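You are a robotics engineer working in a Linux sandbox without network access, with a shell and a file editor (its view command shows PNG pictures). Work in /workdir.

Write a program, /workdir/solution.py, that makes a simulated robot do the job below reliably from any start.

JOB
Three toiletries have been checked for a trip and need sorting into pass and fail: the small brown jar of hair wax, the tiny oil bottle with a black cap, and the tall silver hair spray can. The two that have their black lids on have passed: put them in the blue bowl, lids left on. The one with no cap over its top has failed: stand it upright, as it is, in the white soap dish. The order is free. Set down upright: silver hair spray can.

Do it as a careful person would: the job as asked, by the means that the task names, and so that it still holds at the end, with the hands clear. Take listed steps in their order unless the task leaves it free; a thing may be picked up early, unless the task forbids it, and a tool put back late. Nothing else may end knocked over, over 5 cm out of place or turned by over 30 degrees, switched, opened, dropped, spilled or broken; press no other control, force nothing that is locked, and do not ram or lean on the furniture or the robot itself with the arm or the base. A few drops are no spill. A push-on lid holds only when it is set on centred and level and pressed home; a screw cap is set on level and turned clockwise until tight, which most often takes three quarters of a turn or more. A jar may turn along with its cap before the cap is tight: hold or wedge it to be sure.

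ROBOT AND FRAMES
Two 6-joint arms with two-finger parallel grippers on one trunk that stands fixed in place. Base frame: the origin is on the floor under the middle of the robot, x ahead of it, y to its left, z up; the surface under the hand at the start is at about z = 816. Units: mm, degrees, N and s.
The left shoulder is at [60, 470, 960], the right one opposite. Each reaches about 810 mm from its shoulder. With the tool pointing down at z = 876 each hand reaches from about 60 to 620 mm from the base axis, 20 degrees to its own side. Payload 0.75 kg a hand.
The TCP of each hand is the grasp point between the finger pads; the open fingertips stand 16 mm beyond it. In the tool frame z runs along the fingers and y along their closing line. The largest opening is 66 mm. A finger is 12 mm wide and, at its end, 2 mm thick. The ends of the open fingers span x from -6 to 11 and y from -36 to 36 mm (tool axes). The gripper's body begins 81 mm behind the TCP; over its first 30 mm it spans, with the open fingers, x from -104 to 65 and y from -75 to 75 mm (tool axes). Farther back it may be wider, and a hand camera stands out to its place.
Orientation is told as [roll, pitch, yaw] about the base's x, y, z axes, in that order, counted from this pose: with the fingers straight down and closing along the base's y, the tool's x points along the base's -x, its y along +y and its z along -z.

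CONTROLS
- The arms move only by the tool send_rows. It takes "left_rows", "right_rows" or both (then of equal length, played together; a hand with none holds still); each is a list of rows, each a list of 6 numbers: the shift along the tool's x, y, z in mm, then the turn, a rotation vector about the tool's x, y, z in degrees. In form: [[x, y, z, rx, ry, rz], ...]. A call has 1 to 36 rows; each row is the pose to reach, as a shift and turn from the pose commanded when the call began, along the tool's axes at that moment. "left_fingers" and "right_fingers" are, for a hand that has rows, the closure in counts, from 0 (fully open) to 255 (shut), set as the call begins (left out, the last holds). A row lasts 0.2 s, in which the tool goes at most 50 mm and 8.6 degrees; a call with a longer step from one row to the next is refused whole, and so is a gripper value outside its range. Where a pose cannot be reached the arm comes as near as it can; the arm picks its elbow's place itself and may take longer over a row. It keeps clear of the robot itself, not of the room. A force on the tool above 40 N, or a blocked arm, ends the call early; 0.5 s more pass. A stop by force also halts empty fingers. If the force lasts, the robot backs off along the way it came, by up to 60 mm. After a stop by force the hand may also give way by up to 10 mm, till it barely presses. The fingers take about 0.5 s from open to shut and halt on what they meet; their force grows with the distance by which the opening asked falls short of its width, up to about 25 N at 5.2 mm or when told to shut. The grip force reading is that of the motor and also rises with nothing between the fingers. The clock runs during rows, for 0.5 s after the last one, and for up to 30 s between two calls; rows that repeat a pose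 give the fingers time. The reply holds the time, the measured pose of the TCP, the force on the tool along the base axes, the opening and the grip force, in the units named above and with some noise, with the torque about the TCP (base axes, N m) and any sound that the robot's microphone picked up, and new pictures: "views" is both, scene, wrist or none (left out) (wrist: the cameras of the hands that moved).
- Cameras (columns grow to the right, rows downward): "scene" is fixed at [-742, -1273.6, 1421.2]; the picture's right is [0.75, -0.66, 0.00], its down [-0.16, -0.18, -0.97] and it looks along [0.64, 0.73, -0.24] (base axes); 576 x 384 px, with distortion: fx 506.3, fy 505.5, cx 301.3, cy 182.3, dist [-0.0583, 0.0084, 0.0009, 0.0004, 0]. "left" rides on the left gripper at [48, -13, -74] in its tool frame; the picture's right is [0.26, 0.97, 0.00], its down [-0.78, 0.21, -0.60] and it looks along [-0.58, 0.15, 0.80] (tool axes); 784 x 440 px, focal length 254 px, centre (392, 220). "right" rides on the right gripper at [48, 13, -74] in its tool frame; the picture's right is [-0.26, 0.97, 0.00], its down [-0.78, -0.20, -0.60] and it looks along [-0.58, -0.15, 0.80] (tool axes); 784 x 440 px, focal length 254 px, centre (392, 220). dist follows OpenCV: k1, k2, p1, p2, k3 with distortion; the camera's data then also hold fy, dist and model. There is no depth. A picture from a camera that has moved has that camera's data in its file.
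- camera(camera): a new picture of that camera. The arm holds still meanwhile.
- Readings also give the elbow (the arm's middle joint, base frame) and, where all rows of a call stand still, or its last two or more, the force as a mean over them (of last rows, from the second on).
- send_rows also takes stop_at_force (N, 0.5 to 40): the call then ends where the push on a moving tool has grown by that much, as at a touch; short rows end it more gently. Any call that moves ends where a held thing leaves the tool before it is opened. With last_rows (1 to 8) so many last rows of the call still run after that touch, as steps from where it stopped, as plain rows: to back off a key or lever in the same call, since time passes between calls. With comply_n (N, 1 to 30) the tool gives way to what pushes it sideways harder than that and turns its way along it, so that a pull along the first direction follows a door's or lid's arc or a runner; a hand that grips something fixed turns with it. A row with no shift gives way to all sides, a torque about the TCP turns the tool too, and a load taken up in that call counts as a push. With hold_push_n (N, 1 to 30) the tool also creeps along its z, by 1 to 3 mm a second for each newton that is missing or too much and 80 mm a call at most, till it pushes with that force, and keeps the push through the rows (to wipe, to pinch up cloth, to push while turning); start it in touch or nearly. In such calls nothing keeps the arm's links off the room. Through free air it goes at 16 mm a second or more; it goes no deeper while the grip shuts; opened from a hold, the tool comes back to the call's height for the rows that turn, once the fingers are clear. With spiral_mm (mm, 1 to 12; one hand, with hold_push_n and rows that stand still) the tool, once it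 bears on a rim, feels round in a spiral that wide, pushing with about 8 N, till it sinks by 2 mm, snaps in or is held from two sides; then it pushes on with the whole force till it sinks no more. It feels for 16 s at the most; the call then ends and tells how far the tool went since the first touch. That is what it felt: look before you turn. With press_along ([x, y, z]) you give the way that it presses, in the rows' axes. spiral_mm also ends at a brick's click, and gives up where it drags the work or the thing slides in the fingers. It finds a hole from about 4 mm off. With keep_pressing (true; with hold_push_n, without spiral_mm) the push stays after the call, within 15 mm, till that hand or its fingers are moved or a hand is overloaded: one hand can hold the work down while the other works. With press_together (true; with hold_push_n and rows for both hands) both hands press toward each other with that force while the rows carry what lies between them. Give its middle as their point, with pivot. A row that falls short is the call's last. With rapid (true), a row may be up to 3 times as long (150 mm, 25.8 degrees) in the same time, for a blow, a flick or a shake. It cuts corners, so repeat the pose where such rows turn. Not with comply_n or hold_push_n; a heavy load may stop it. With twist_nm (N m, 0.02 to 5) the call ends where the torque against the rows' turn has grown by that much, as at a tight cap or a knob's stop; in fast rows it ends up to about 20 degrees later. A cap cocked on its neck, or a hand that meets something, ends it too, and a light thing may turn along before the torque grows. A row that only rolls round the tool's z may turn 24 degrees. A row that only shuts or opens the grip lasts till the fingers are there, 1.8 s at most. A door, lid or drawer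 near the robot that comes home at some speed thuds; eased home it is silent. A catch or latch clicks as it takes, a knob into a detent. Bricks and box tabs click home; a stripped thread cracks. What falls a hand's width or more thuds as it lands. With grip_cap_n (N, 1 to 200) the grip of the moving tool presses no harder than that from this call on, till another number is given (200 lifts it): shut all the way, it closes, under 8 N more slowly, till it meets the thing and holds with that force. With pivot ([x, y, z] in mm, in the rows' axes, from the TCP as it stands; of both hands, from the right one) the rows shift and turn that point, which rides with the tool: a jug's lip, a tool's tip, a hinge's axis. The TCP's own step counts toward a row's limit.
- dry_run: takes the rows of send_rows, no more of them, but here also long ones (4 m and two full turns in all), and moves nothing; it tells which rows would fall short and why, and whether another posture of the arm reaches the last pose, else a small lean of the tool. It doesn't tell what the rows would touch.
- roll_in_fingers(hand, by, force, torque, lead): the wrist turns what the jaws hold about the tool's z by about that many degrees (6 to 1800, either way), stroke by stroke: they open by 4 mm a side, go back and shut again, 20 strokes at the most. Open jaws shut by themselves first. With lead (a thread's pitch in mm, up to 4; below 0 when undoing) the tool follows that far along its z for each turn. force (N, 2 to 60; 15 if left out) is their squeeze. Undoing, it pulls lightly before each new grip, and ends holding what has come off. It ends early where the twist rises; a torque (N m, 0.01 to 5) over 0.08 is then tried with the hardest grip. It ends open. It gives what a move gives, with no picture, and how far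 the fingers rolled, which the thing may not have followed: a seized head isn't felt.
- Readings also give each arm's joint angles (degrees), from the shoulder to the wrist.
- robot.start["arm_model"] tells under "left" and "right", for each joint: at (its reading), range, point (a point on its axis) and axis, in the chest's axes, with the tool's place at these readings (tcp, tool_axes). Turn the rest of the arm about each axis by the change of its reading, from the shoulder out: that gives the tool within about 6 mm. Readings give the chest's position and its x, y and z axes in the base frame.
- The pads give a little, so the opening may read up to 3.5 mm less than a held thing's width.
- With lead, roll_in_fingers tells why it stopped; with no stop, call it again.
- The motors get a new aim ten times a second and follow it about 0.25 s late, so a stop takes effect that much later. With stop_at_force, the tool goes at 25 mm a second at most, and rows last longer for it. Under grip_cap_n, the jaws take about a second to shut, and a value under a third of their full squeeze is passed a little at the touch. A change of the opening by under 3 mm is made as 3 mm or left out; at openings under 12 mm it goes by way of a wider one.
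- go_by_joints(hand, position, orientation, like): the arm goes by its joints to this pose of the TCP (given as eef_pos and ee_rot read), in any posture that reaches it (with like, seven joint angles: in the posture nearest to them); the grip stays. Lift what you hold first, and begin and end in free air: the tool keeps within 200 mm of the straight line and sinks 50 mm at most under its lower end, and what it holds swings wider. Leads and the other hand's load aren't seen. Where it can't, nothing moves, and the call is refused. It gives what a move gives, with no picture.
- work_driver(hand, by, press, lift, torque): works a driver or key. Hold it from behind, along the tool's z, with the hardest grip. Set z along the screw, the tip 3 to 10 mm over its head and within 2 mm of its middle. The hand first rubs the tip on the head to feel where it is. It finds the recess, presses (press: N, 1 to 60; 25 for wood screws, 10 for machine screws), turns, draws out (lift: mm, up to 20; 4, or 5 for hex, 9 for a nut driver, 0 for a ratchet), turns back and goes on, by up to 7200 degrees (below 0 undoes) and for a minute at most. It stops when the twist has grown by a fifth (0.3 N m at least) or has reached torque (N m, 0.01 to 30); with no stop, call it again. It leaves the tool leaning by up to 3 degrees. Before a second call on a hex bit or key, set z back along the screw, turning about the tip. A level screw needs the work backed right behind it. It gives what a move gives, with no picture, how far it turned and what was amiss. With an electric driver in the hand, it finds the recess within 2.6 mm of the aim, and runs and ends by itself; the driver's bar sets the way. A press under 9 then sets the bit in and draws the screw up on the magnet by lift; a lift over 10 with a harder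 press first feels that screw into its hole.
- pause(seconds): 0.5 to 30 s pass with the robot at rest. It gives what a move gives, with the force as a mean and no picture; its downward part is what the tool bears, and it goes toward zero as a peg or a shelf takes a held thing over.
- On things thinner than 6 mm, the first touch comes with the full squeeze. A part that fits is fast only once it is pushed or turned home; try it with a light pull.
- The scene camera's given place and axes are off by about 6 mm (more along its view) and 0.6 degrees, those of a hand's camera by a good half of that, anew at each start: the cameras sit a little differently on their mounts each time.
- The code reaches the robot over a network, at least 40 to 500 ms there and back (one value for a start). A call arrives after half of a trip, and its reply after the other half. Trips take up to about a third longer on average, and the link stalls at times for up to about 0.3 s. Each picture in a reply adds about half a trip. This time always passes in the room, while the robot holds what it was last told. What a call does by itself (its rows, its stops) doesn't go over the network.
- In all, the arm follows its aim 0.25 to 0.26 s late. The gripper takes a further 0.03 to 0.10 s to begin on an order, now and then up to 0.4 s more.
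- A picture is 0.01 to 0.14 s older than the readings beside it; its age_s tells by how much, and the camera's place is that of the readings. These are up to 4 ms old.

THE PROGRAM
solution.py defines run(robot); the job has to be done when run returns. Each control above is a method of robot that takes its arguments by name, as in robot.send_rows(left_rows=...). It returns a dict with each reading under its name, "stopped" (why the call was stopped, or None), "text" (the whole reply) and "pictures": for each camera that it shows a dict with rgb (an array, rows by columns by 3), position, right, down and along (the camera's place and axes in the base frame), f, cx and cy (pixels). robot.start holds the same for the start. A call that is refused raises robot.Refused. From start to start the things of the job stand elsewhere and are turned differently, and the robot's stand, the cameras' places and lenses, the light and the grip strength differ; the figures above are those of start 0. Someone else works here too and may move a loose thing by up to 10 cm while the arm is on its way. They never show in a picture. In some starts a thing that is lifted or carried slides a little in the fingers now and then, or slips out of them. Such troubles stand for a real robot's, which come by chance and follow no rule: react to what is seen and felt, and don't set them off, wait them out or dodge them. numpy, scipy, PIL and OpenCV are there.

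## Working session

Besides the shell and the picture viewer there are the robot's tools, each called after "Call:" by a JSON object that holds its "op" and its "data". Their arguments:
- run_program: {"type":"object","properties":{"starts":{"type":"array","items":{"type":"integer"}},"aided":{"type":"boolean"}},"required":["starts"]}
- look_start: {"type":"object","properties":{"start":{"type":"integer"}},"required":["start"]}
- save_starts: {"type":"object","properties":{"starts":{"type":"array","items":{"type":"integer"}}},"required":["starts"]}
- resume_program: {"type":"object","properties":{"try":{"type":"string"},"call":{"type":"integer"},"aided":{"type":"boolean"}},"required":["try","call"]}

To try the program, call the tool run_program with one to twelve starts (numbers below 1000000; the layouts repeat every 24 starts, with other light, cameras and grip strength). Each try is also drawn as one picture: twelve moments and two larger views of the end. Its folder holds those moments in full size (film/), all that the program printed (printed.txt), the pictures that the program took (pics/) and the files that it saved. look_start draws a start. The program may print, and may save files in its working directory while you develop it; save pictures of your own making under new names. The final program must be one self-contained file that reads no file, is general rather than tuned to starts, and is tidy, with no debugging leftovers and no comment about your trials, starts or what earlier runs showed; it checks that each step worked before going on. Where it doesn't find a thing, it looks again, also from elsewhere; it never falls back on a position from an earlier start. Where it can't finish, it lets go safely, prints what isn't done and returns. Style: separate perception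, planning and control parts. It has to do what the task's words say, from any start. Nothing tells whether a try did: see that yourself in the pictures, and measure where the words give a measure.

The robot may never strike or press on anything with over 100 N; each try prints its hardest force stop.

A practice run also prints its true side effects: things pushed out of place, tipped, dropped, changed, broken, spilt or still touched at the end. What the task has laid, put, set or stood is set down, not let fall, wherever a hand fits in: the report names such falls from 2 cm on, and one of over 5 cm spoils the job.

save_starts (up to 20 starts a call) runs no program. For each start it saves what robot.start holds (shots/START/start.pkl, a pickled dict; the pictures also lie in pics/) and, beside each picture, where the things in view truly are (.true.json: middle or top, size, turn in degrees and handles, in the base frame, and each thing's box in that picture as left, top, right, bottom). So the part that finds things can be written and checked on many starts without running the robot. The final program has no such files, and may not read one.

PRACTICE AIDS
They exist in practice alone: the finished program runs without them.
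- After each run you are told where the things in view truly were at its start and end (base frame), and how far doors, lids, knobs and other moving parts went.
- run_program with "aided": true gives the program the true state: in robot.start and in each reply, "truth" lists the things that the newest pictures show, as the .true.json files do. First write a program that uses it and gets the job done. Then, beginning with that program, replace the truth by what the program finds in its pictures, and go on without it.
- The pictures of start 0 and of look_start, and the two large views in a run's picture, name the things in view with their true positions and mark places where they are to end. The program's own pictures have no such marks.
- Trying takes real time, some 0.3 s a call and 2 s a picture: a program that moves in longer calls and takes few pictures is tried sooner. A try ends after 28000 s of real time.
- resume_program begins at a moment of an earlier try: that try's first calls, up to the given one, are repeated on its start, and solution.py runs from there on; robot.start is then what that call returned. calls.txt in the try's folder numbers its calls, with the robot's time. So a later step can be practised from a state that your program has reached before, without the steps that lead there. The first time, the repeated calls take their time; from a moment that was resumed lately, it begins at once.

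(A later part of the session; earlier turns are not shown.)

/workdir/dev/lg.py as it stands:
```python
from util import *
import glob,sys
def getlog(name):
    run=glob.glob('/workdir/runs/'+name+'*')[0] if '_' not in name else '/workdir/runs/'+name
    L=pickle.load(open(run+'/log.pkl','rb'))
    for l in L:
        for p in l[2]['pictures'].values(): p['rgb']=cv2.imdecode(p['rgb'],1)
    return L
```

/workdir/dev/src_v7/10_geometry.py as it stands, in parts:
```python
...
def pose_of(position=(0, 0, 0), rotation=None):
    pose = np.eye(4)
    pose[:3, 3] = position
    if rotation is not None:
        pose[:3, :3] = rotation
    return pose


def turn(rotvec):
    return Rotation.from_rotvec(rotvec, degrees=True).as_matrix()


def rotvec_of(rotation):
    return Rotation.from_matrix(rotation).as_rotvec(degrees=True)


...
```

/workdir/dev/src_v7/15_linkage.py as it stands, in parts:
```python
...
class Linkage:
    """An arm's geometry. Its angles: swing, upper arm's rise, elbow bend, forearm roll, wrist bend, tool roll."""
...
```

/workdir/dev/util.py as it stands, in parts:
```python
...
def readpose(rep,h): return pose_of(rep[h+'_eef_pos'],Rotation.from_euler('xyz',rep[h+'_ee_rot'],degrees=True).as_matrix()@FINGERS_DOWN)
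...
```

```bash
cd /workdir && ls && wc -l src/*.py && cat src/50_control.py
```

```text
dev
pics
runs
shots
solution.py
src
start0
tools_truth.py
view
  108 src/10_geometry.py
   58 src/15_linkage.py
  213 src/20_shapes.py
  371 src/30_perception.py
  307 src/35_scene.py
  322 src/40_planning.py
  151 src/50_control.py
  299 src/60_job.py
 1829 total


# ---------------------------------------------------------------- control

class Setback(Exception):
    """A step did not work out."""


class Arm:
    """Moves an arm to true poses. Its joints are soft and stick, so the pose that is sent leads the one wanted."""

    SAG = np.array([[0, 0.16, -0.21, 0, 0, 0], [0, 0.18, 0.10, 0, 0, 0]])
    FRICTION = np.array([[0.1, 0.75, 0.4, 0.1, 0.2, 0.1], [0, 0.14, 0.08, 0, 0, 0]])
    FAST, CARRY, SLOW = 26.0, 16.0, 7.0

    def __init__(self, robot, hand):
        start = robot.start
        self.robot, self.hand, self.side = robot, hand, 1 if hand == "left" else -1
        self.linkage = Linkage(start["arm_model"][hand], pose_of(start["chest position"]))
        self.load = self.in_hand = self.taken_from = self.view = self._hold = None
        self._read(start)
        self.sent, self.bias, self.dragged = self.reading, np.zeros(6), np.zeros(6)
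        self.calibration = Calibration(self.linkage, Shot(start["pictures"][hand], self.reading, self.opening))

    @property
    def pose(self):
        return self.calibration.true(self.reading)

    def leeway(self, tool):
        angles = self.calibration.angles_for(tool)
        return min(self.linkage.leeway(angles), self.linkage.leeway(angles + self.calibration.offsets))

    def heading_to(self, point):
        return heading_of(point - self.linkage.shoulder)

    def _read(self, reply):
        rotation = Rotation.from_euler("xyz", reply[f"{self.hand}_ee_rot"], degrees=True).as_matrix()
        self.reading = pose_of(reply[f"{self.hand}_eef_pos"], rotation @ FINGERS_DOWN)
        self.opening, self.upthrust = reply[f"{self.hand}_gripper_width"], reply[f"{self.hand}_force"][2]

    def _send(self, poses, **options):
        steps = np.linalg.inv(self.sent) @ np.array(poses)
        rows = np.c_[steps[:, :3, 3], rotvec_of(steps[:, :3, :3])].round(3).tolist()
        try:
            reply = self.robot.send_rows(**{f"{self.hand}_rows": rows}, **options)
        except self.robot.Refused as refusal:
            raise Setback(f"the {self.hand} arm refused a move: {refusal}") from refusal
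        self._read(reply)
        trouble = reply["stopped"] or ("a pose was out of reach" if "out of reach" in reply["text"] else None)
        self.sent = self.reading if trouble else poses[-1]
        if self.load and self.opening < 8:
            lost, self.load = self.load, None
            raise Setback(f"the {lost.name} slipped out of the fingers")
        if trouble:
            raise Setback(f"the {self.hand} arm stopped: {trouble}")
        return reply

    def _dead_band(self, angles):
        """By how much the sent angles lead the read ones at rest: the middle and the half width of the range."""
        stretch = np.linalg.norm((self.linkage.pose(angles)[:3, 3] - self.linkage.shoulder)[:2]) / 100 - 4
        return [1, stretch] @ self.SAG + self.bias, [1, stretch] @ self.FRICTION

    def way(self, start, goal, parts):
        """Poses on the straight way from start to goal; the tool turns as its joints would have it."""
        first, last = (self.calibration.angles_for(end) + self.calibration.offsets for end in (start, goal))
        return [pose_of(start[:3, 3] + part * (goal - start)[:3, 3],
                        self.linkage.pose(first + part * (last - first))[:3, :3]) for part in parts]

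    def _leg(self, start, goal, pace):
        """The way in steps of a row, eased at both ends."""
        poses = self.way(start, goal, np.linspace(0, 1, 9))
        turning = 8 * max(map(turned, poses, poses[1:]))
        count = int(np.ceil(max(np.linalg.norm((goal - start)[:3, 3]) / pace, turning / 4, 0.1))) + 1
        return self.way(start, goal, 0.5 - 0.5 * np.cos(np.pi * np.arange(1, count + 1) / count))

    def move(self, *waypoints, pace=None):
        pace = pace or (self.CARRY if self.load else self.FAST)
        corners = [self.pose]
        for waypoint in waypoints:
            if not np.allclose(waypoint, corners[-1], atol=1e-3):
                corners.append(waypoint)
        angles = self.linkage.angles(self.reading)
        middle, half = self._dead_band(angles)
        lead = self.linkage.angles(self.sent) - angles - middle
        side = np.where(self.dragged, self.dragged, np.clip(lead / half, -1, 1))
        self.bias = np.clip(self.bias + lead - side * half, -2.5, 2.5)
        poses, last_corner = [], angles
        for start, goal in zip(corners, corners[1:]):
            last_corner = angles
            for tool in self._leg(start, goal, pace):
                before, angles = angles, self.calibration.angles_for(tool)
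                side = np.clip(side + (angles - before) / 0.1, -1, 1)
                middle, half = self._dead_band(angles)
                poses.append(self.linkage.pose(self.linkage.within_limits(angles + middle + side * half)))
        self.dragged = np.zeros(6)
        for first in range(0, len(poses), 36):
            self._send(poses[first:first + 36])
        self.dragged = np.where((self.linkage.angles(self.reading) - last_corner) * side > 0.1, np.sign(side), 0)

    def miss(self, goal):
        """From the tool to the goal, along the tool's axes."""
        return carry(np.linalg.inv(self.pose), goal[:3, 3])

    def settle(self, goal, tolerance):
        """Corrects the pose till it is within tolerance (along the tool's x, y, z) of the goal; tells whether it is."""
        for _ in range(4):
            if np.all(np.abs(self.miss(goal)) < tolerance):
                return True
            self.move(goal, pace=self.SLOW)
        return np.all(np.abs(self.miss(goal)) < tolerance)

    def lower(self, goal, least):
        """Lowers the load toward the pose at which it should bear, to no less than so far above that.

        Tells whether it bears: then the arm stalls and feels it. Well above that pose, where the load can only catch
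        on something, a push beyond the joints' friction is enough.
        """
        free = []
        for _ in range(60):
            height = self.pose[2, 3] - goal[2, 3]
            if height < least + 1:
                break
            step = np.clip((height - 4) / 3, 2, 8)
            self.move(shifted(goal, (height - step) * UP), pace=self.SLOW)
            sunk = height - (self.pose[2, 3] - goal[2, 3])
            push = self.upthrust - np.percentile(free or [self.upthrust], 60)
            if height > 24:
                bears = push > 4 and self.upthrust > 10
            else:
                bears = push > (3 if self.load is CAN or height > 4 else 1) and sunk < 0.5 * step
            if bears:
                return True
            free.append(self.upthrust)
        return False

    def grip(self, opening):
        if abs(opening - self.opening) > 1:
            self._send([self.sent] * 3, **{f"{self.hand}_fingers": round(255 * (1 - opening / FULL_OPENING))})

    def take(self, shape, in_hand):
        self.load, self.in_hand, self.taken_from = shape, in_hand, self.pose[:3, 3]
        self._hold = self.opening, held_at(in_hand)

    def holds_well(self, slack):
        """Whether the load is held as wide as it was taken, and has slid along its axis by less than this."""
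        opening, height = self._hold
        return abs(self.opening - opening) < 1.5 and abs(held_at(self.in_hand) - height) < slack

    def shoot(self):
        reply = self._send([self.sent], views="wrist")
        return Shot(reply["pictures"][self.hand], self.reading, self.opening)
```

```bash
cd /workdir && cat src/60_job.py; ls runs | tail -30; cat dev/replay.py | head -60
```

```text
# ---------------------------------------------------------------- the job

class Job:
    ATTEMPTS = 10

    def __init__(self, robot):
        self.arms = [Arm(robot, hand) for hand in HANDS]
        self.scene = Scene()
        self.planner = Planner(self.scene)
        self.done, self.lost, self.unsettled = set(), set(), set()
        self.attempts = dict.fromkeys(GOALS, 0)
        self.handicaps = {shape: dict.fromkeys(self.arms, 0) for shape in GOALS}

    def look(self, arm, *wanted, fallen=False):
        """Learns from a new picture about the arm, its load and the scene; tells if it shows what is wanted."""
        shot = arm.shoot()
        view = arm.calibration.view(shot)
        if arm.load:
            arm.in_hand = find_held(view, arm.load, arm.in_hand, arm.calibration.mount)
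            self.scene.note(arm.load, arm.pose @ arm.in_hand, 0.0)
            view = view.without([self.scene.solid(arm.load)])
        arm.view = view.seen_from(arm.calibration.learn(shot, view))
        seen = self.scene.update(arm.view, [shape for shape in SHAPES if shape is not arm.load], wanted, fallen)
        return all(shape in seen for shape in wanted)

    def park(self, arm):
        if np.linalg.norm(arm.miss(park_pose(arm.side))) > 60:
            self.go(arm, park_pose(arm.side))

    def go(self, arm, goal):
        arm.move(*self.planner.route(arm, goal))
        if np.linalg.norm(arm.miss(goal)) > 45:
            raise Setback(f"the {arm.hand} arm did not get where it was sent")

    def travel(self, arm, goal):
        for other in self.arms:
            if other is not arm:
                self.park(other)
        self.go(arm, goal)

    def view_from_above(self, points, *wanted):
        for arm in sorted(self.arms, key=lambda arm: np.linalg.norm(points.mean(axis=0) - arm.linkage.shoulder)):
            vantage = self.planner.vantage(arm, points)
            if vantage is not None:
                self.travel(arm, vantage)
                return self.look(arm, *wanted, fallen=True)
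        return False

    def survey(self, arm):
        for each in self.arms:
            each.move(self.planner.at_height(each, each.pose, max(each.pose[2, 3], SAFE_Z + 50)))
        shots = []
        for pose in survey_poses(arm.side):
            arm.move(pose)
            shots.append(arm.shoot())
        arm.calibration.begin(shots)
        arm.calibration.shift = self.scene.offset_of([arm.calibration.view(shot) for shot in shots])
        for shot in shots:
            self.scene.update(arm.calibration.view(shot), SHAPES)

    def find(self, shape):
        """Looks from place to place till the thing is surely seen, and follows up what looks like it on the way."""
        scene, followed = self.scene, []
        last = shape.middle(scene.poses[shape]) if shape in scene.poses else WORK_MIDDLE
        areas = search_areas(np.r_[last[:2], COUNTER_Z + 20])
        while not scene.sure(shape):
            hints = [hint for hint in scene.hints[shape]
                     if all(np.linalg.norm(shape.middle(hint.pose) - middle) > 25 for middle in followed)]
            if hints and len(followed) < 8:
                hint = max(hints, key=lambda hint: hint.worth - np.linalg.norm(shape.middle(hint.pose) - last) / 1500)
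                followed.append(shape.middle(hint.pose))
                self.view_from_above(shape.solid(hint.pose, 20), shape)
            elif areas:
                self.view_from_above(areas.pop(0), shape)
            else:
                self.lost.add(shape)
                raise Setback(f"the {shape.name} is nowhere to be seen")

    def pick(self, arm, shape, grasp):
        def tool():
            return grasp.tool(self.scene.poses[shape])

        clear = 40 if lies(self.scene.poses[shape]) else max(40, shape.height - grasp.height)
        self.travel(arm, hover_over(tool()))
        arm.grip(opening_to_take(shape))
        for standoff in (None, clear + 70, clear + 24):
            aimed = tool()
            if standoff:
                arm.move(backed(aimed, standoff), pace=arm.CARRY)
            if not self.look(arm, shape) and standoff:
                self.scene.doubt(shape)
            if not self.scene.sure(shape) or apart(tool(), aimed) > 28:
                raise Setback(f"the {shape.name} is not where it was")
        arm.settle(backed(tool(), clear + 18), (3, 1.2, 6))
        arm.move(tool(), pace=arm.SLOW)
        if not arm.settle(tool(), (4, 4, 4)):
            raise Setback(f"the fingers did not get round the {shape.name}")
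        arm.grip(0)
        if abs(arm.opening - shape.width) > 7:
            self.scene.doubt(shape)
            raise Setback(f"the fingers did not close on the {shape.name}")
        arm.take(shape, grasp.in_hand(arm.pose, self.scene.poses[shape]))
        self.scene.trust[shape] = 0.0
        self.unsettled.add(shape)
        arm.move(shifted(arm.pose, MARGIN * UP), pace=arm.SLOW)
        self.check_hold(arm, 6)

    def check_hold(self, arm, slack, *wanted):
        self.look(arm, *wanted)
        if not arm.holds_well(slack):
            raise Setback(f"the {arm.load.name} has slid in the fingers")

    def choose_berth(self, arm, target):
        berth = self.planner.berth(arm, arm.load, arm.in_hand, target)[1]
        if berth is None:
            raise Setback(f"there is no way to set the {arm.load.name} down")
        return berth

    def over(self, arm, berth):
        """The tool's pose above the berth, with the load clear of the support's rim."""
        pose = berth.pose(self.scene, arm.load, arm.in_hand)
        rim = self.scene.solid(berth.support)[:, 2].max() if berth.support else COUNTER_Z + 6
        return shifted(pose @ np.linalg.inv(arm.in_hand), (rim + MARGIN + 1 - arm.load.solid(pose)[:, 2].min()) * UP)

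    def approach(self, arm, target):
        """Carries the load to the side of its support, and takes a good look at that."""
        support = target.support
        lookout = self.planner.lookout(arm, self.over(arm, self.choose_berth(arm, target)), support)
        self.travel(arm, lookout)
        self.check_hold(arm, 20, support)
        if not self.scene.sure(support):
            raise Setback(f"the {support.name} is not where it was")

    def put(self, arm, target):
        """Lowers the load onto its place; tells whether it bears there as it should."""
        def tool():
            return berth.tool(self.scene, arm.load, arm.in_hand)

        berth, wanted = self.choose_berth(arm, target), [target.support] if target.support else []
        self.travel(arm, self.over(arm, berth))
        if not self.look(arm, *wanted):
            self.scene.doubt(target.support)
            return False
        for least in (20, -25):
            if not all(map(self.scene.sure, wanted)) or apart(tool(), arm.pose) > 25 or turned(tool(), arm.pose) > 16:
                return False
            bears = arm.lower(tool(), least)
            self.look(arm)
            if bears:
                pose, aim = arm.pose @ arm.in_hand, tool() @ arm.in_hand
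                return np.linalg.norm((pose - aim)[:3, 3]) < 13 and abs(tilt_of(pose) - tilt_of(aim)) < 5
        return False

    def deliver(self, arm, target):
        for _ in range(2):
            if target.support:
                self.approach(arm, target)
            if self.put(arm, target):
                return self.release(arm)
        raise Setback(f"the {arm.load.name} did not come to rest")

    def release(self, arm):
        shape, arm.load = arm.load, None
        self.scene.note(shape, arm.pose @ arm.in_hand, SURE)
        self.unsettled.discard(shape)
        arm.grip(opening_to_leave(shape))
        arm.move(backed(arm.pose, 100), pace=arm.SLOW)
        arm.grip(FULL_OPENING)

    def set_aside(self, arm):
        """Sets the load down close by or, while another thing is unaccounted for, where it came from."""
        self.look(arm)
        pose = arm.pose @ arm.in_hand
        clear = all(self.scene.sure(shape) for shape in SHAPES if shape is not arm.load)
        self.deliver(arm, Target(near=arm.load.middle(pose) if clear else arm.taken_from, lying=lies(pose)))

    def let_go(self, arm):
        """Lowers the load onto whatever is under it."""
        arm.lower(arm.load.rested(arm.pose @ arm.in_hand) @ np.linalg.inv(arm.in_hand), -25)
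        self.release(arm)

    def shove(self, shape):
        """Pushes a thing that lies where the fingers cannot get round it out into the open."""
        plan = self.planner.shove(self.arms, shape) if lies(self.scene.poses[shape]) else None
        if plan is None:
            self.scene.doubt(shape)
            raise Setback(f"there is no way to take the {shape.name}")
        arm, shove = plan
        aimed = shove.tools(shape, self.scene.poses[shape])[0]
        self.travel(arm, hover_over(aimed))
        self.look(arm, shape)
        pose = self.scene.poses[shape]
        start, end = shove.tools(shape, pose)
        if not self.scene.sure(shape) or apart(start, aimed) > 28:
            raise Setback(f"the {shape.name} is not where it was")
        arm.grip(0)
        arm.move(backed(start, 70), pace=arm.CARRY)
        arm.move(start, pace=arm.SLOW)
        if not arm.settle(start, (5, 5, 5)):
            raise Setback(f"the fingers did not get behind the {shape.name}")
        self.scene.note(shape, shove.outcome(pose), FAINT)
        arm.move(end, pace=arm.SLOW / 2)
        arm.move(backed(end, 100), pace=arm.CARRY)
        self.withdraw(arm)

    @staticmethod
    def withdraw(arm):
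        arm.grip(FULL_OPENING)
        if arm.pose[2, 3] < SAFE_Z - 20:
            arm.move(backed(arm.pose, 60), hover_over(arm.pose), pace=arm.CARRY)

    @staticmethod
    def attempt(step, *arguments):
        """Tells whether the step worked. A picture that yields no usable numbers is a setback like any other."""
        try:
            step(*arguments)
        except (Setback, ValueError, cv2.error) as setback:
            print(f"Setback: {setback}.")
            return False
        return True

    def recover(self):
        for arm in self.arms:
            for step in (self.set_aside, self.set_aside, self.let_go, self.let_go):
                if arm.load:
                    self.attempt(step, arm)
            if not arm.load:
                self.attempt(self.withdraw, arm)

    def inspect(self, shape):
        """Notes from a fresh picture whether the thing is in its goal."""
        self.done.discard(shape)
        near = apart(self.scene.poses[shape], self.scene.poses[GOALS[shape]]) < GOALS[shape].radius + 60
        both = (shape, GOALS[shape]) if near else (shape,)
        if not self.view_from_above(np.vstack([self.scene.solid(each, 10) for each in both]), *both):
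            self.scene.doubt(shape)
            raise Setback(f"the {shape.name} is not where it was left")
        if self.scene.in_goal(shape):
            self.done.add(shape)

    def advance(self, shape):
        """Makes the next move with this thing and looks at the outcome. What fell into its goal is set down anew."""
        for each in SHAPES:
            if each not in self.lost:
                self.find(each)
        arrived = self.scene.in_goal(shape)
        if not arrived or shape in self.unsettled:
            errand = self.planner.errand(self.handicaps[shape], shape)
            self.unsettled.discard(shape)
            if errand:
                arm, grasp, target = errand
                self.handicaps[shape][arm] += 30
                self.pick(arm, shape, grasp)
                self.deliver(arm, target)
            elif not arrived:
                self.shove(shape)
        self.inspect(shape)

    def next_thing(self):
        """The jar goes before the bottle; the tall can first if it stands nearer to them than its dish does.

        What has failed several times waits for the others.
        """
        def nearness(shape):
            return min(apart(poses[shape], poses[other]) for other in (JAR, BOTTLE))

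        poses = self.scene.poses
        can_last = all(shape in poses for shape in SHAPES) and nearness(CAN) > nearness(DISH) and self.scene.sure(CAN)
        order = (JAR, BOTTLE, CAN) if can_last else (CAN, JAR, BOTTLE)
        self.lost = {shape for shape in self.lost if not self.scene.sure(shape)}
        pending = [shape for shape in order if shape not in self.done and self.attempts[shape] < self.ATTEMPTS
                   and not self.lost & {shape, GOALS[shape]}]
        return min(pending, key=lambda shape: self.attempts[shape] > 3, default=None)

    def sort(self):
        while (shape := self.next_thing()) is not None:
            if not self.attempt(self.advance, shape):
                self.recover()
                self.done -= set(self.scene.contents(GOALS[shape]))
            self.attempts[shape] += shape not in self.done

    def do(self):
        if all(self.attempt(self.survey, arm) or self.attempt(self.survey, arm) for arm in self.arms):
            self.sort()
            for shape in GOALS:
                if shape in self.done:
                    self.attempt(self.inspect, shape)
            self.sort()
        for arm in self.arms:
            self.attempt(self.park, arm)


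def run(robot):
    job = Job(robot)
    job.do()
    for shape, goal in GOALS.items():
        print(f"{'Done' if shape in job.done else 'NOT DONE'}: the {shape.name} in the {goal.name}.")
018_start3020
018_start3021
018_start3022
018_start3023
019_start41000
019_start41001
019_start41002
019_start41003
019_start41004
019_start41005
019_start41006
019_start41007
019_start41008
019_start41009
019_start41010
019_start41011
020_start41001
020_start41007
021_start52004
021_start52005
021_start52006
021_start52007
021_start52008
021_start52009
021_start52010
021_start52011
021_start52012
021_start52013
021_start52014
021_start52015
from lg import *
SH={'jar':JAR,'bot':BOTTLE,'can':CAN,'bowl':BOWL,'dish':DISH}
def views(run,upto=9999,only=None):
    L=getlog(run); V=pickle.load(open('/workdir/runs/'+run+'/views.pkl','rb'))
    shots=[i for i,l in enumerate(L) if i and l[2]['pictures']]
    tints={h:View(p,campose(p),np.linalg.inv(readpose(L[0][2],h))@campose(p),66).tint for h,p in L[0][2]['pictures'].items()}
    for v,i in zip(V,shots):
        if i>upto: break
        if only and i not in only: continue
        h,p=next(iter(L[i][2]['pictures'].items())); a=v['arms'][h]
        view=View(p,v['pose'],a['mount'],L[i][2][h+'_gripper_width'],tints[h]); view.raw=view
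        if a['load']: view=view.without([carry(a['pose']@a['in_hand'],SH[a['load']].surface)])
        yield i,view,v,a,L
def scene_of(d):
    sc=Scene()
    for k,(P,t) in d.items(): sc.note(SH[k],P,t)
    return sc
TN={'jar':('hair wax tin','wax tin lid',34),'bot':('oil dropper bottle','lid',40),'can':('hair spray can','spray button',94),'bowl':('small plastic bowl',None,35.5),'dish':('soap dish',None,12)}
def truths(L,i):
    T={}
    for l in L[:i+1]:
        for t in l[2].get('truth') or []:
            if 'centre' in t: T[t['name']]=t
    return T
def true_pose(T,k):
    n,top,h=TN[k]; c=np.array(T[n]['centre'])
    if top is None: return pose_of(c-h*UP,turn(T[n]['yaw']*UP) if k=='dish' else None)
    z=unit(np.array(T[top]['centre'])-c)
    R=turn(heading_of(z)*UP)@turn([0,np.degrees(np.arccos(z[2])),0])
    return pose_of(c-h*z,R)
```

```bash
cd /workdir && cat dev/logwrap.py; grep -l "out of reach" runs/*/printed.txt | head -20; grep -h "out of reach" runs/*/printed.txt | cut -c1-200 | head
```

```text
# ---- development logger (not part of the final program)
import pickle as _pk, time as _tm, traceback as _tb, sys as _sys, os as _os
_LOG=[]; _VIEWS=[]; _NOTES=[]; _TRUTH={}; _CLOCK=[0.0]
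def _note(*a): _NOTES.append('[%d %.0fs] '%(len(_LOG)-1,_CLOCK[0])+' '.join(str(x) for x in a))
def _slim(rep):
    rep=dict(rep)
    tr=rep.get('truth') or []
    for t in tr:
        if isinstance(t,dict) and 'centre' in t: _TRUTH[t['name']]=t
    rep['pictures']={k:{**p,'rgb':cv2.imencode('.png',np.ascontiguousarray(p['rgb']))[1]} for k,p in rep.get('pictures',{}).items() if k!='scene'}
    return rep
class _Rob:
    def __init__(s,r): s.r=r; s.start=r.start; s.Refused=r.Refused; _LOG.append(('start',{},_slim(r.start)))
    def send_rows(s,**k):
        rep=s.r.send_rows(**k); _CLOCK[0]=rep['clock']; _LOG.append((_sys._getframe(2).f_code.co_name+'<'+_sys._getframe(3).f_code.co_name,k,_slim(rep)))
        if rep['stopped'] or 'out of reach' in rep['text']: _note('STOP',rep['stopped'] or rep['text'][:200].replace('\n',' '))
        return rep
np.set_printoptions(precision=1,suppress=True,linewidth=200)
_TN={JAR:'hair wax tin',BOTTLE:'oil dropper bottle',CAN:'hair spray can',BOWL:'small plastic bowl',DISH:'soap dish'}
_SN={JAR:'jar',BOTTLE:'bot',CAN:'can',BOWL:'bowl',DISH:'dish'}
def _dots(im,view,shape,pose,col):
    pts,_=shape.outline(carry(np.linalg.inv(pose),view.eye),4)
    for u in view.pixels(view.in_camera(carry(pose,pts))):
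        if np.abs(u).max()<5000: cv2.circle(im,tuple(int(x) for x in np.round(u)),1,col,-1)
_JOB=[None]; _upd=Scene.update
def _update(self,view,shapes,wanted=(),fallen=False):
    before={_SN[k]:(v,self.trust[k]) for k,v in self.poses.items()}; t=_tm.process_time(); seen=_upd(self,view,shapes,wanted,fallen); im=view.rgb[...,::-1].copy(); txt=[]
    for sh,P in self.poses.items():
        _dots(im,view,sh,P,(0,255,0) if sh in seen else (0,0,255))
        if sh in wanted or (sh in shapes and (not self.sure(sh) or _SN[sh] not in before or apart(before[_SN[sh]][0],P)>18)):
            e=''
            if _TN[sh] in _TRUTH: e=' e%s'%np.round(sh.middle(P)[:2]-np.array(_TRUTH[_TN[sh]]['centre'][:2])).astype(int)
            txt.append('%s%s %s t%.0f %.2f%s'%(_SN[sh],'' if sh in seen else '?',np.round(P[:3,3]).astype(int),tilt_of(P),self.trust[sh],e))
    for sh in shapes:
        for h in self.hints[sh][-2:]:
            _dots(im,view,sh,h.pose,(0,165,255))
        if self.hints[sh] and not self.sure(sh): h=max(self.hints[sh],key=lambda h:h.worth); txt.append('%s~%s %.2f'%(_SN[sh],np.round(sh.middle(h.pose)[:2]).astype(int),h.worth))
    for u in view.pixels(view.in_camera(COUNTER_CELLS[self._rough>.65])):
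        if np.abs(u).max()<5000: cv2.circle(im,tuple(int(x) for x in np.round(u)),1,(255,0,255),-1)
    for arm in _JOB[0].arms:
        if arm.load:
            P=arm.pose@arm.in_hand; _dots(im,view,arm.load,P,(255,255,0)); txt.append('held %s tilt %.1f'%(carry(arm.in_hand,arm.load.grip*UP),tilt_of(P)))
    _VIEWS.append(dict(i=len(_LOG)-1,pose=view.pose,before=before,wanted=[_SN[w] for w in wanted],arms={a.hand:dict(mount=a.calibration.mount,pose=a.pose,load=a.load and _SN[a.load],in_hand=a.in_hand,w=a.opening) for a in _JOB[0].arms},after={_SN[k]:(v,self.trust[k]) for k,v in self.poses.items()}))
    _os.makedirs('dbg',exist_ok=True); cv2.imwrite('dbg/%03d_%d.jpg'%(len(_LOG)-1,len(_NOTES)),im)
    _note('  look',[_SN[w] for w in wanted],'; '.join(txt),'cpu %.1f'%(_tm.process_time()-t)); return seen
Scene.update=_update
_mv=Arm.move
def _move(self,*w,**k):
    try: _mv(self,*w,**k)
    finally: _note('    mv',self.hand[0],_sys._getframe(1).f_code.co_name,np.round(w[-1][:3,3]).astype(int),'miss',self.miss(w[-1]),'dz %.1f'%(w[-1][2,3]-self.pose[2,3]),'w',self.opening,'Fz',self.upthrust)
Arm.move=_move
def _wrap(name):
    f=getattr(Job,name)
    def g(self,*a,**k):
        _JOB[0]=self
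        if name!='find' or not self.scene.sure(a[0]): _note(name.upper(),*[_SN[x] if isinstance(x,Shape) else x.hand if isinstance(x,Arm) else 'h%.0f L%.0f z%.0f'%(x.heading,x.lean,x.height) if isinstance(x,Grasp) else (x.support and _SN[x.support],x.near,x.lying) if isinstance(x,Target) else x for x in a if not isinstance(x,np.ndarray) and not callable(x)])
        try: r=f(self,*a,**k)
        except Setback as e: _note('SETBACK',e); raise
        if name=='survey': _note([(x.calibration.offsets,x.calibration.shift) for x in self.arms])
        return r
    setattr(Job,name,g)
for _n in ('survey','find','pick','approach','put','shove','release','inspect','recover','set_aside','let_go'):
    if hasattr(Job,_n): _wrap(_n)
_brt=Planner.berth
def _berth(self,arm,*a,**k):
    r=_brt(self,arm,*a,**k)
    if arm.load: _note('   berth %.0f'%r[0],r[1] and (r[1].offset,round(r[1].heading),r[1].tip))
    return r
Planner.berth=_berth
_run=run
def run(robot):
    try: _run(_Rob(robot))
    except BaseException as e:
        _note(_tb.format_exc()); print('CRASH',repr(e)[:200])
    finally:
        _pk.dump(_LOG,open('log.pkl','wb')); _pk.dump(_VIEWS,open('views.pkl','wb')); open('notes.txt','w').write('\n'.join(_NOTES)+'\n')
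runs/003_start1/printed.txt
runs/012_start240/printed.txt
runs/021_start52013/printed.txt
left hand out of reach, approached as far as the arm can: row 3 (row 3: joint 5 at its end (1 is at the shoulder); short by 10.0 mm and 1.0 degrees)
Setback: the right arm stopped: a pose was out of reach.
Setback: the right arm stopped: a pose was out of reach.
```

```bash
cd /workdir/dev && cat > oor.py <<'E'
from lg import *
import glob,os
for d in sorted(glob.glob('/workdir/runs/*/log.pkl')):
    run=d.split('/')[-2]
    if int(run[:3])<8: continue
    n=open(os.path.dirname(d)+'/notes.txt').read() if os.path.exists(os.path.dirname(d)+'/notes.txt') else ''
    if 'STOP' not in n: continue
    L=getlog(run)
    for i,l in enumerate(L):
        if i and (l[2]['stopped'] or 'out of reach' in l[2]['text']):
            k=l[1]; h='left' if 'left_rows' in k else 'right'
            print(run,i,l[0],len(k[h+'_rows']),np.round(k[h+'_rows'][-1],1),l[2]['stopped'],'|',[x for x in l[2]['text'].split('\n') if 'out of reach' in x][:1])
E
python3 oor.py | cut -c1-420
```

```text
010_start3 119 move<_move 36 [  8.7 -14.3   0.2  -3.2   4.5 172.8] stopped in row 18 (left hand): the force on the tool passed its limit at 40 N (the readings are from after the stop); the commanded pose is now the measured one | []
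010_start3 132 move<_move 21 [325.6 177.3 -22.4   6.1  -4.9 -56.7] None | ['left hand out of reach, approached as far as the arm can: row 4 (row 4: joint 5 at its end (1 is at the shoulder); short by 21.0 mm and 1.0 degrees)']
010_start3 133 move<_move 23 [-20.9 442.6  86.4  -5.6  -8.9 -63.6] None | ['right hand out of reach, approached as far as the arm can: row 15 (row 15: the arm would meet the other arm; short by 5.0 mm and 1.0 degrees)']
010_start3 136 move<_move 14 [-32.9  28.2 198.7  -1.5  -2.6  -5.1] None | ['right hand out of reach, approached as far as the arm can: row 2 (row 2: the arm would meet the other arm; short by 7.0 mm and 0.0 degrees)']
010_start3 138 move<_move 17 [ 67.4  22.2 222.9  -1.   -2.1  -3.9] stopped in row 6 (right hand): the force on the tool passed its limit at 40 N (the readings are from after the stop) (hand on the other arm); the commanded pose is now the measured one | []
010_start3 140 move<_move 19 [ 300.9 -199.   -84.9    6.8   15.3   57.9] None | ['right hand out of reach, approached as far as the arm can: row 1 (row 1: the arm would meet the other arm; short by 6.0 mm and 0.0 degrees)']
010_start3 180 move<_move 36 [-786.4  164.   234.4   17.3  -33.1  -15.6] None | ['right hand out of reach, approached as far as the arm can: row 19 (row 19: the arm is stretched; short by 19.0 mm and 1.0 degrees)']
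010_start3 254 move<_move 12 [  -5.6  -39.9 -112.2   -0.5    2.5    6.8] None | ['right hand out of reach, approached as far as the arm can: row 10 (row 10: the arm is stretched; short by 16.0 mm and 2.0 degrees)']
010_start3 255 move<_move 28 [ 467.5  -76.  -163.5    6.9   21.2   81.4] None | ['right hand out of reach, approached as far as the arm can: row 4 (row 4: the arm is stretched; short by 23.0 mm and 1.0 degrees)']
010_start3 271 move<_move 4 [ 5.4 -1.   9.4  0.7  1.2 -1.2] stopped in row 4 (left hand): the force on the tool passed its limit at 44 N (the readings are from after the stop); the commanded pose is now the measured one | []
010_start3 273 move<_move 15 [  10.1    5.5 -214.    -0.3   -1.6   -0.8] stopped in row 15 (left hand): the arm was blocked (hand on the other arm); the commanded pose is now the measured one | []
010_start3 274 move<_move 27 [340.3 -45.  271.8  15.3  18.5  75.2] stopped in row 24 (right hand): the force on the tool passed its limit at 40 N (the readings are from after the stop); the commanded pose is now the measured one | []
011_start3 93 move<_move 21 [ 144.8    3.9 -167.6    5.5   -0.8   13.7] stopped in row 8 (right hand): the force on the tool passed its limit at 40 N (the readings are from after the stop); the commanded pose is now the measured one | []
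012_start240 161 move<_move 36 [  87.9   23.8 -111.3  -13.6  -41.1 -103.1] stopped in row 6 (left hand): the held thing left the tool; the commanded pose is now the measured one | []
012_start240 245 move<_move 10 [-1.  -1.5 57.6  0.   0.2  0.2] None | ["right hand out of reach, approached as far as the arm can: row 8 (row 8: the arm would meet the robot's body; short by 4.0 mm and 0.0 degrees)"]
013_start1683 111 move<_move 21 [ 142.5    5.1 -156.2    5.4   -1.3   12.9] stopped in row 3 (right hand): the force on the tool passed its limit at 40 N (the readings are from after the stop); the commanded pose is now the measured one | []
013_start1683 113 move<_move 6 [ 13.7 -21.3 -37.3   0.7  -3.2   1.5] stopped in row 3 (right hand): the force on the tool passed its limit at 40 N (the readings are from after the stop); the commanded pose is now the measured one | []
013_start736 23 move<_move 22 [207.4 -82.1 -59.4  -1.2   2.8  -6. ] stopped in row 20 (left hand): the held thing left the tool; the commanded pose is now the measured one | []
017_start500 81 move<_move 34 [-43.9 153.5  13.5 -17.6  18.8  97. ] stopped in row 5 (right hand): the held thing left the tool; the commanded pose is now the measured one | []
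018_start3012 121 move<_move 19 [ 104.   -78.8 -100.8    5.7    0.7   23.9] stopped in row 9 (right hand): the held thing left the tool; the commanded pose is now the measured one | []
020_start41007 118 move<_move 6 [ -3.1   0.4 -15.8   0.6   1.9   1.3] stopped in row 4 (right hand): the held thing left the tool; the commanded pose is now the measured one | []
021_start52013 116 grip<release 3 [-0.  0.  0. -0. -0. -0.] None | ["right hand out of reach, approached as far as the arm can: row 1 (row 1: the arm can't take that pose from this posture; short by 0.0 mm and 3.0 degrees)"]
```

```bash
cd /workdir/dev && cat lg.py | head -30; cat > oor2.py <<'E'
from lg import *
import sys
run='021_start52013'; L=getlog(run); h='right'
C=readpose(L[0][2],h); C2=C.copy()
lk=Linkage(L[0][2]['arm_model'][h],pose_of(L[0][2]['chest position']))
for i,l in enumerate(L):
    if not i: continue
    k=l[1]
    if h+'_rows' not in k: continue
    r=np.array(k[h+'_rows'][-1]); S=pose_of(r[:3],turn(r[3:])); C=C@S; C2=C2@S
    R=readpose(l[2],h)
    if i==116: C2=pose_of(C2[:3,3],R[:3,:3])
    if i>108 and 'shoot' not in l[0]:
        print(i,l[0],'lead',np.round((C-R)[:3,3],1),np.round(rotvec_of(C[:3,:3]@R[:3,:3].T),1),'| alt',np.round((C2-R)[:3,3],1),np.round(rotvec_of(C2[:3,:3]@R[:3,:3].T),1), np.round(l[2][h+'_joint angles'],0))
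E
python3 oor2.py | cut -c1-220 | head -40
```

```text
from util import *
import glob,sys
def getlog(name):
    run=glob.glob('/workdir/runs/'+name+'*')[0] if '_' not in name else '/workdir/runs/'+name
    L=pickle.load(open(run+'/log.pkl','rb'))
    for l in L:
        for p in l[2]['pictures'].values(): p['rgb']=cv2.imdecode(p['rgb'],1)
    return L
109 move<_move lead [-0.4 -2.8 -7. ] [-0.9  0.2  0. ] | alt [-0.4 -2.8 -7. ] [-0.9  0.2  0. ] [ 38.  12.   0. 115.   0.  34.   0.]
110 move<_move lead [-0.5 -3.6 -7.3] [-1.2  0.5 -0.2] | alt [-0.5 -3.6 -7.3] [-1.2  0.5 -0.2] [ 38.  12.   0. 115.   0.  33.   0.]
111 move<_move lead [-0.2 -3.3 -8.1] [-1.5  0.8 -0. ] | alt [-0.2 -3.3 -8.1] [-1.5  0.8 -0. ] [ 38.  13.   0. 116.   0.  33.   0.]
112 move<_move lead [ 0.6 -2.5 -6.7] [-1.1  0.3 -0.2] | alt [ 0.6 -2.5 -6.7] [-1.1  0.3 -0.2] [ 38.  13.   0. 115.   0.  34.  -0.]
113 move<_move lead [-3.9 -5.2 -6.4] [-1.4  0.5 -0.1] | alt [-3.9 -5.2 -6.4] [-1.4  0.5 -0.1] [ 38.  13.   0. 115.   0.  33.   1.]
114 move<_move lead [ -7.7  -7.9 -13.6] [-2.5  1.7  0.4] | alt [ -7.7  -7.9 -13.6] [-2.5  1.7  0.4] [ 38.  13.   0. 116.  -0.  33.   1.]
116 grip<release lead [ -7.5  -7.9 -14.1] [-2.5  1.7  0.4] | alt [ -7.5  -7.9 -14.1] [0. 0. 0.] [ 38.  13.   0. 116.  -0.  33.   1.]
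117 grip<withdraw lead [ -7.8  -7.1 -14.3] [-2.3  1.8  0.4] | alt [ -7.8  -7.1 -14.3] [ 0.2  0.1 -0. ] [ 38.  13.   0. 116.  -1.  33.   1.]
118 move<_move lead [ 8.4  6.8 11.8] [-1.6  1.   0.5] | alt [ 1.8 -2.   8.8] [ 0.8 -0.7  0.1] [ 38. -13.   0. 108.  -1.  67.   2.]
119 move<_move lead [12.1  8.5 -2.6] [-2.6  2.2  0.4] | alt [ 5.  -1.9 -2. ] [-0.2  0.4 -0. ] [37. 13.  0. 68. -1. 99.  0.]
121 move<_move lead [6.4 5.  6.6] [-2.   1.1  0.6] | alt [-1.1 -5.4  5. ] [ 0.5 -0.6  0.1] [36.  6.  0. 78. -1. 97.  0.]
123 move<_move lead [12.  12.5 -2.6] [-2.3  1.9  0.7] | alt [ 4.9  2.3 -2.6] [0.2 0.2 0.3] [36. 10.  0. 72. -1. 98.  0.]
125 move<_move lead [7.  6.4 7.7] [-1.6  1.1  0.6] | alt [-0.5 -3.9  6.1] [ 0.9 -0.7  0.2] [36.  6.  0. 78. -1. 97.  0.]
127 move<_move lead [ 9.9  8.6 12.2] [-2.8  1.9  0.2] | alt [-0.3 -2.8  0.2] [-0.3  0.2 -0.2] [ 12. -24.   0. 101.  -1. 103.  12.]
```

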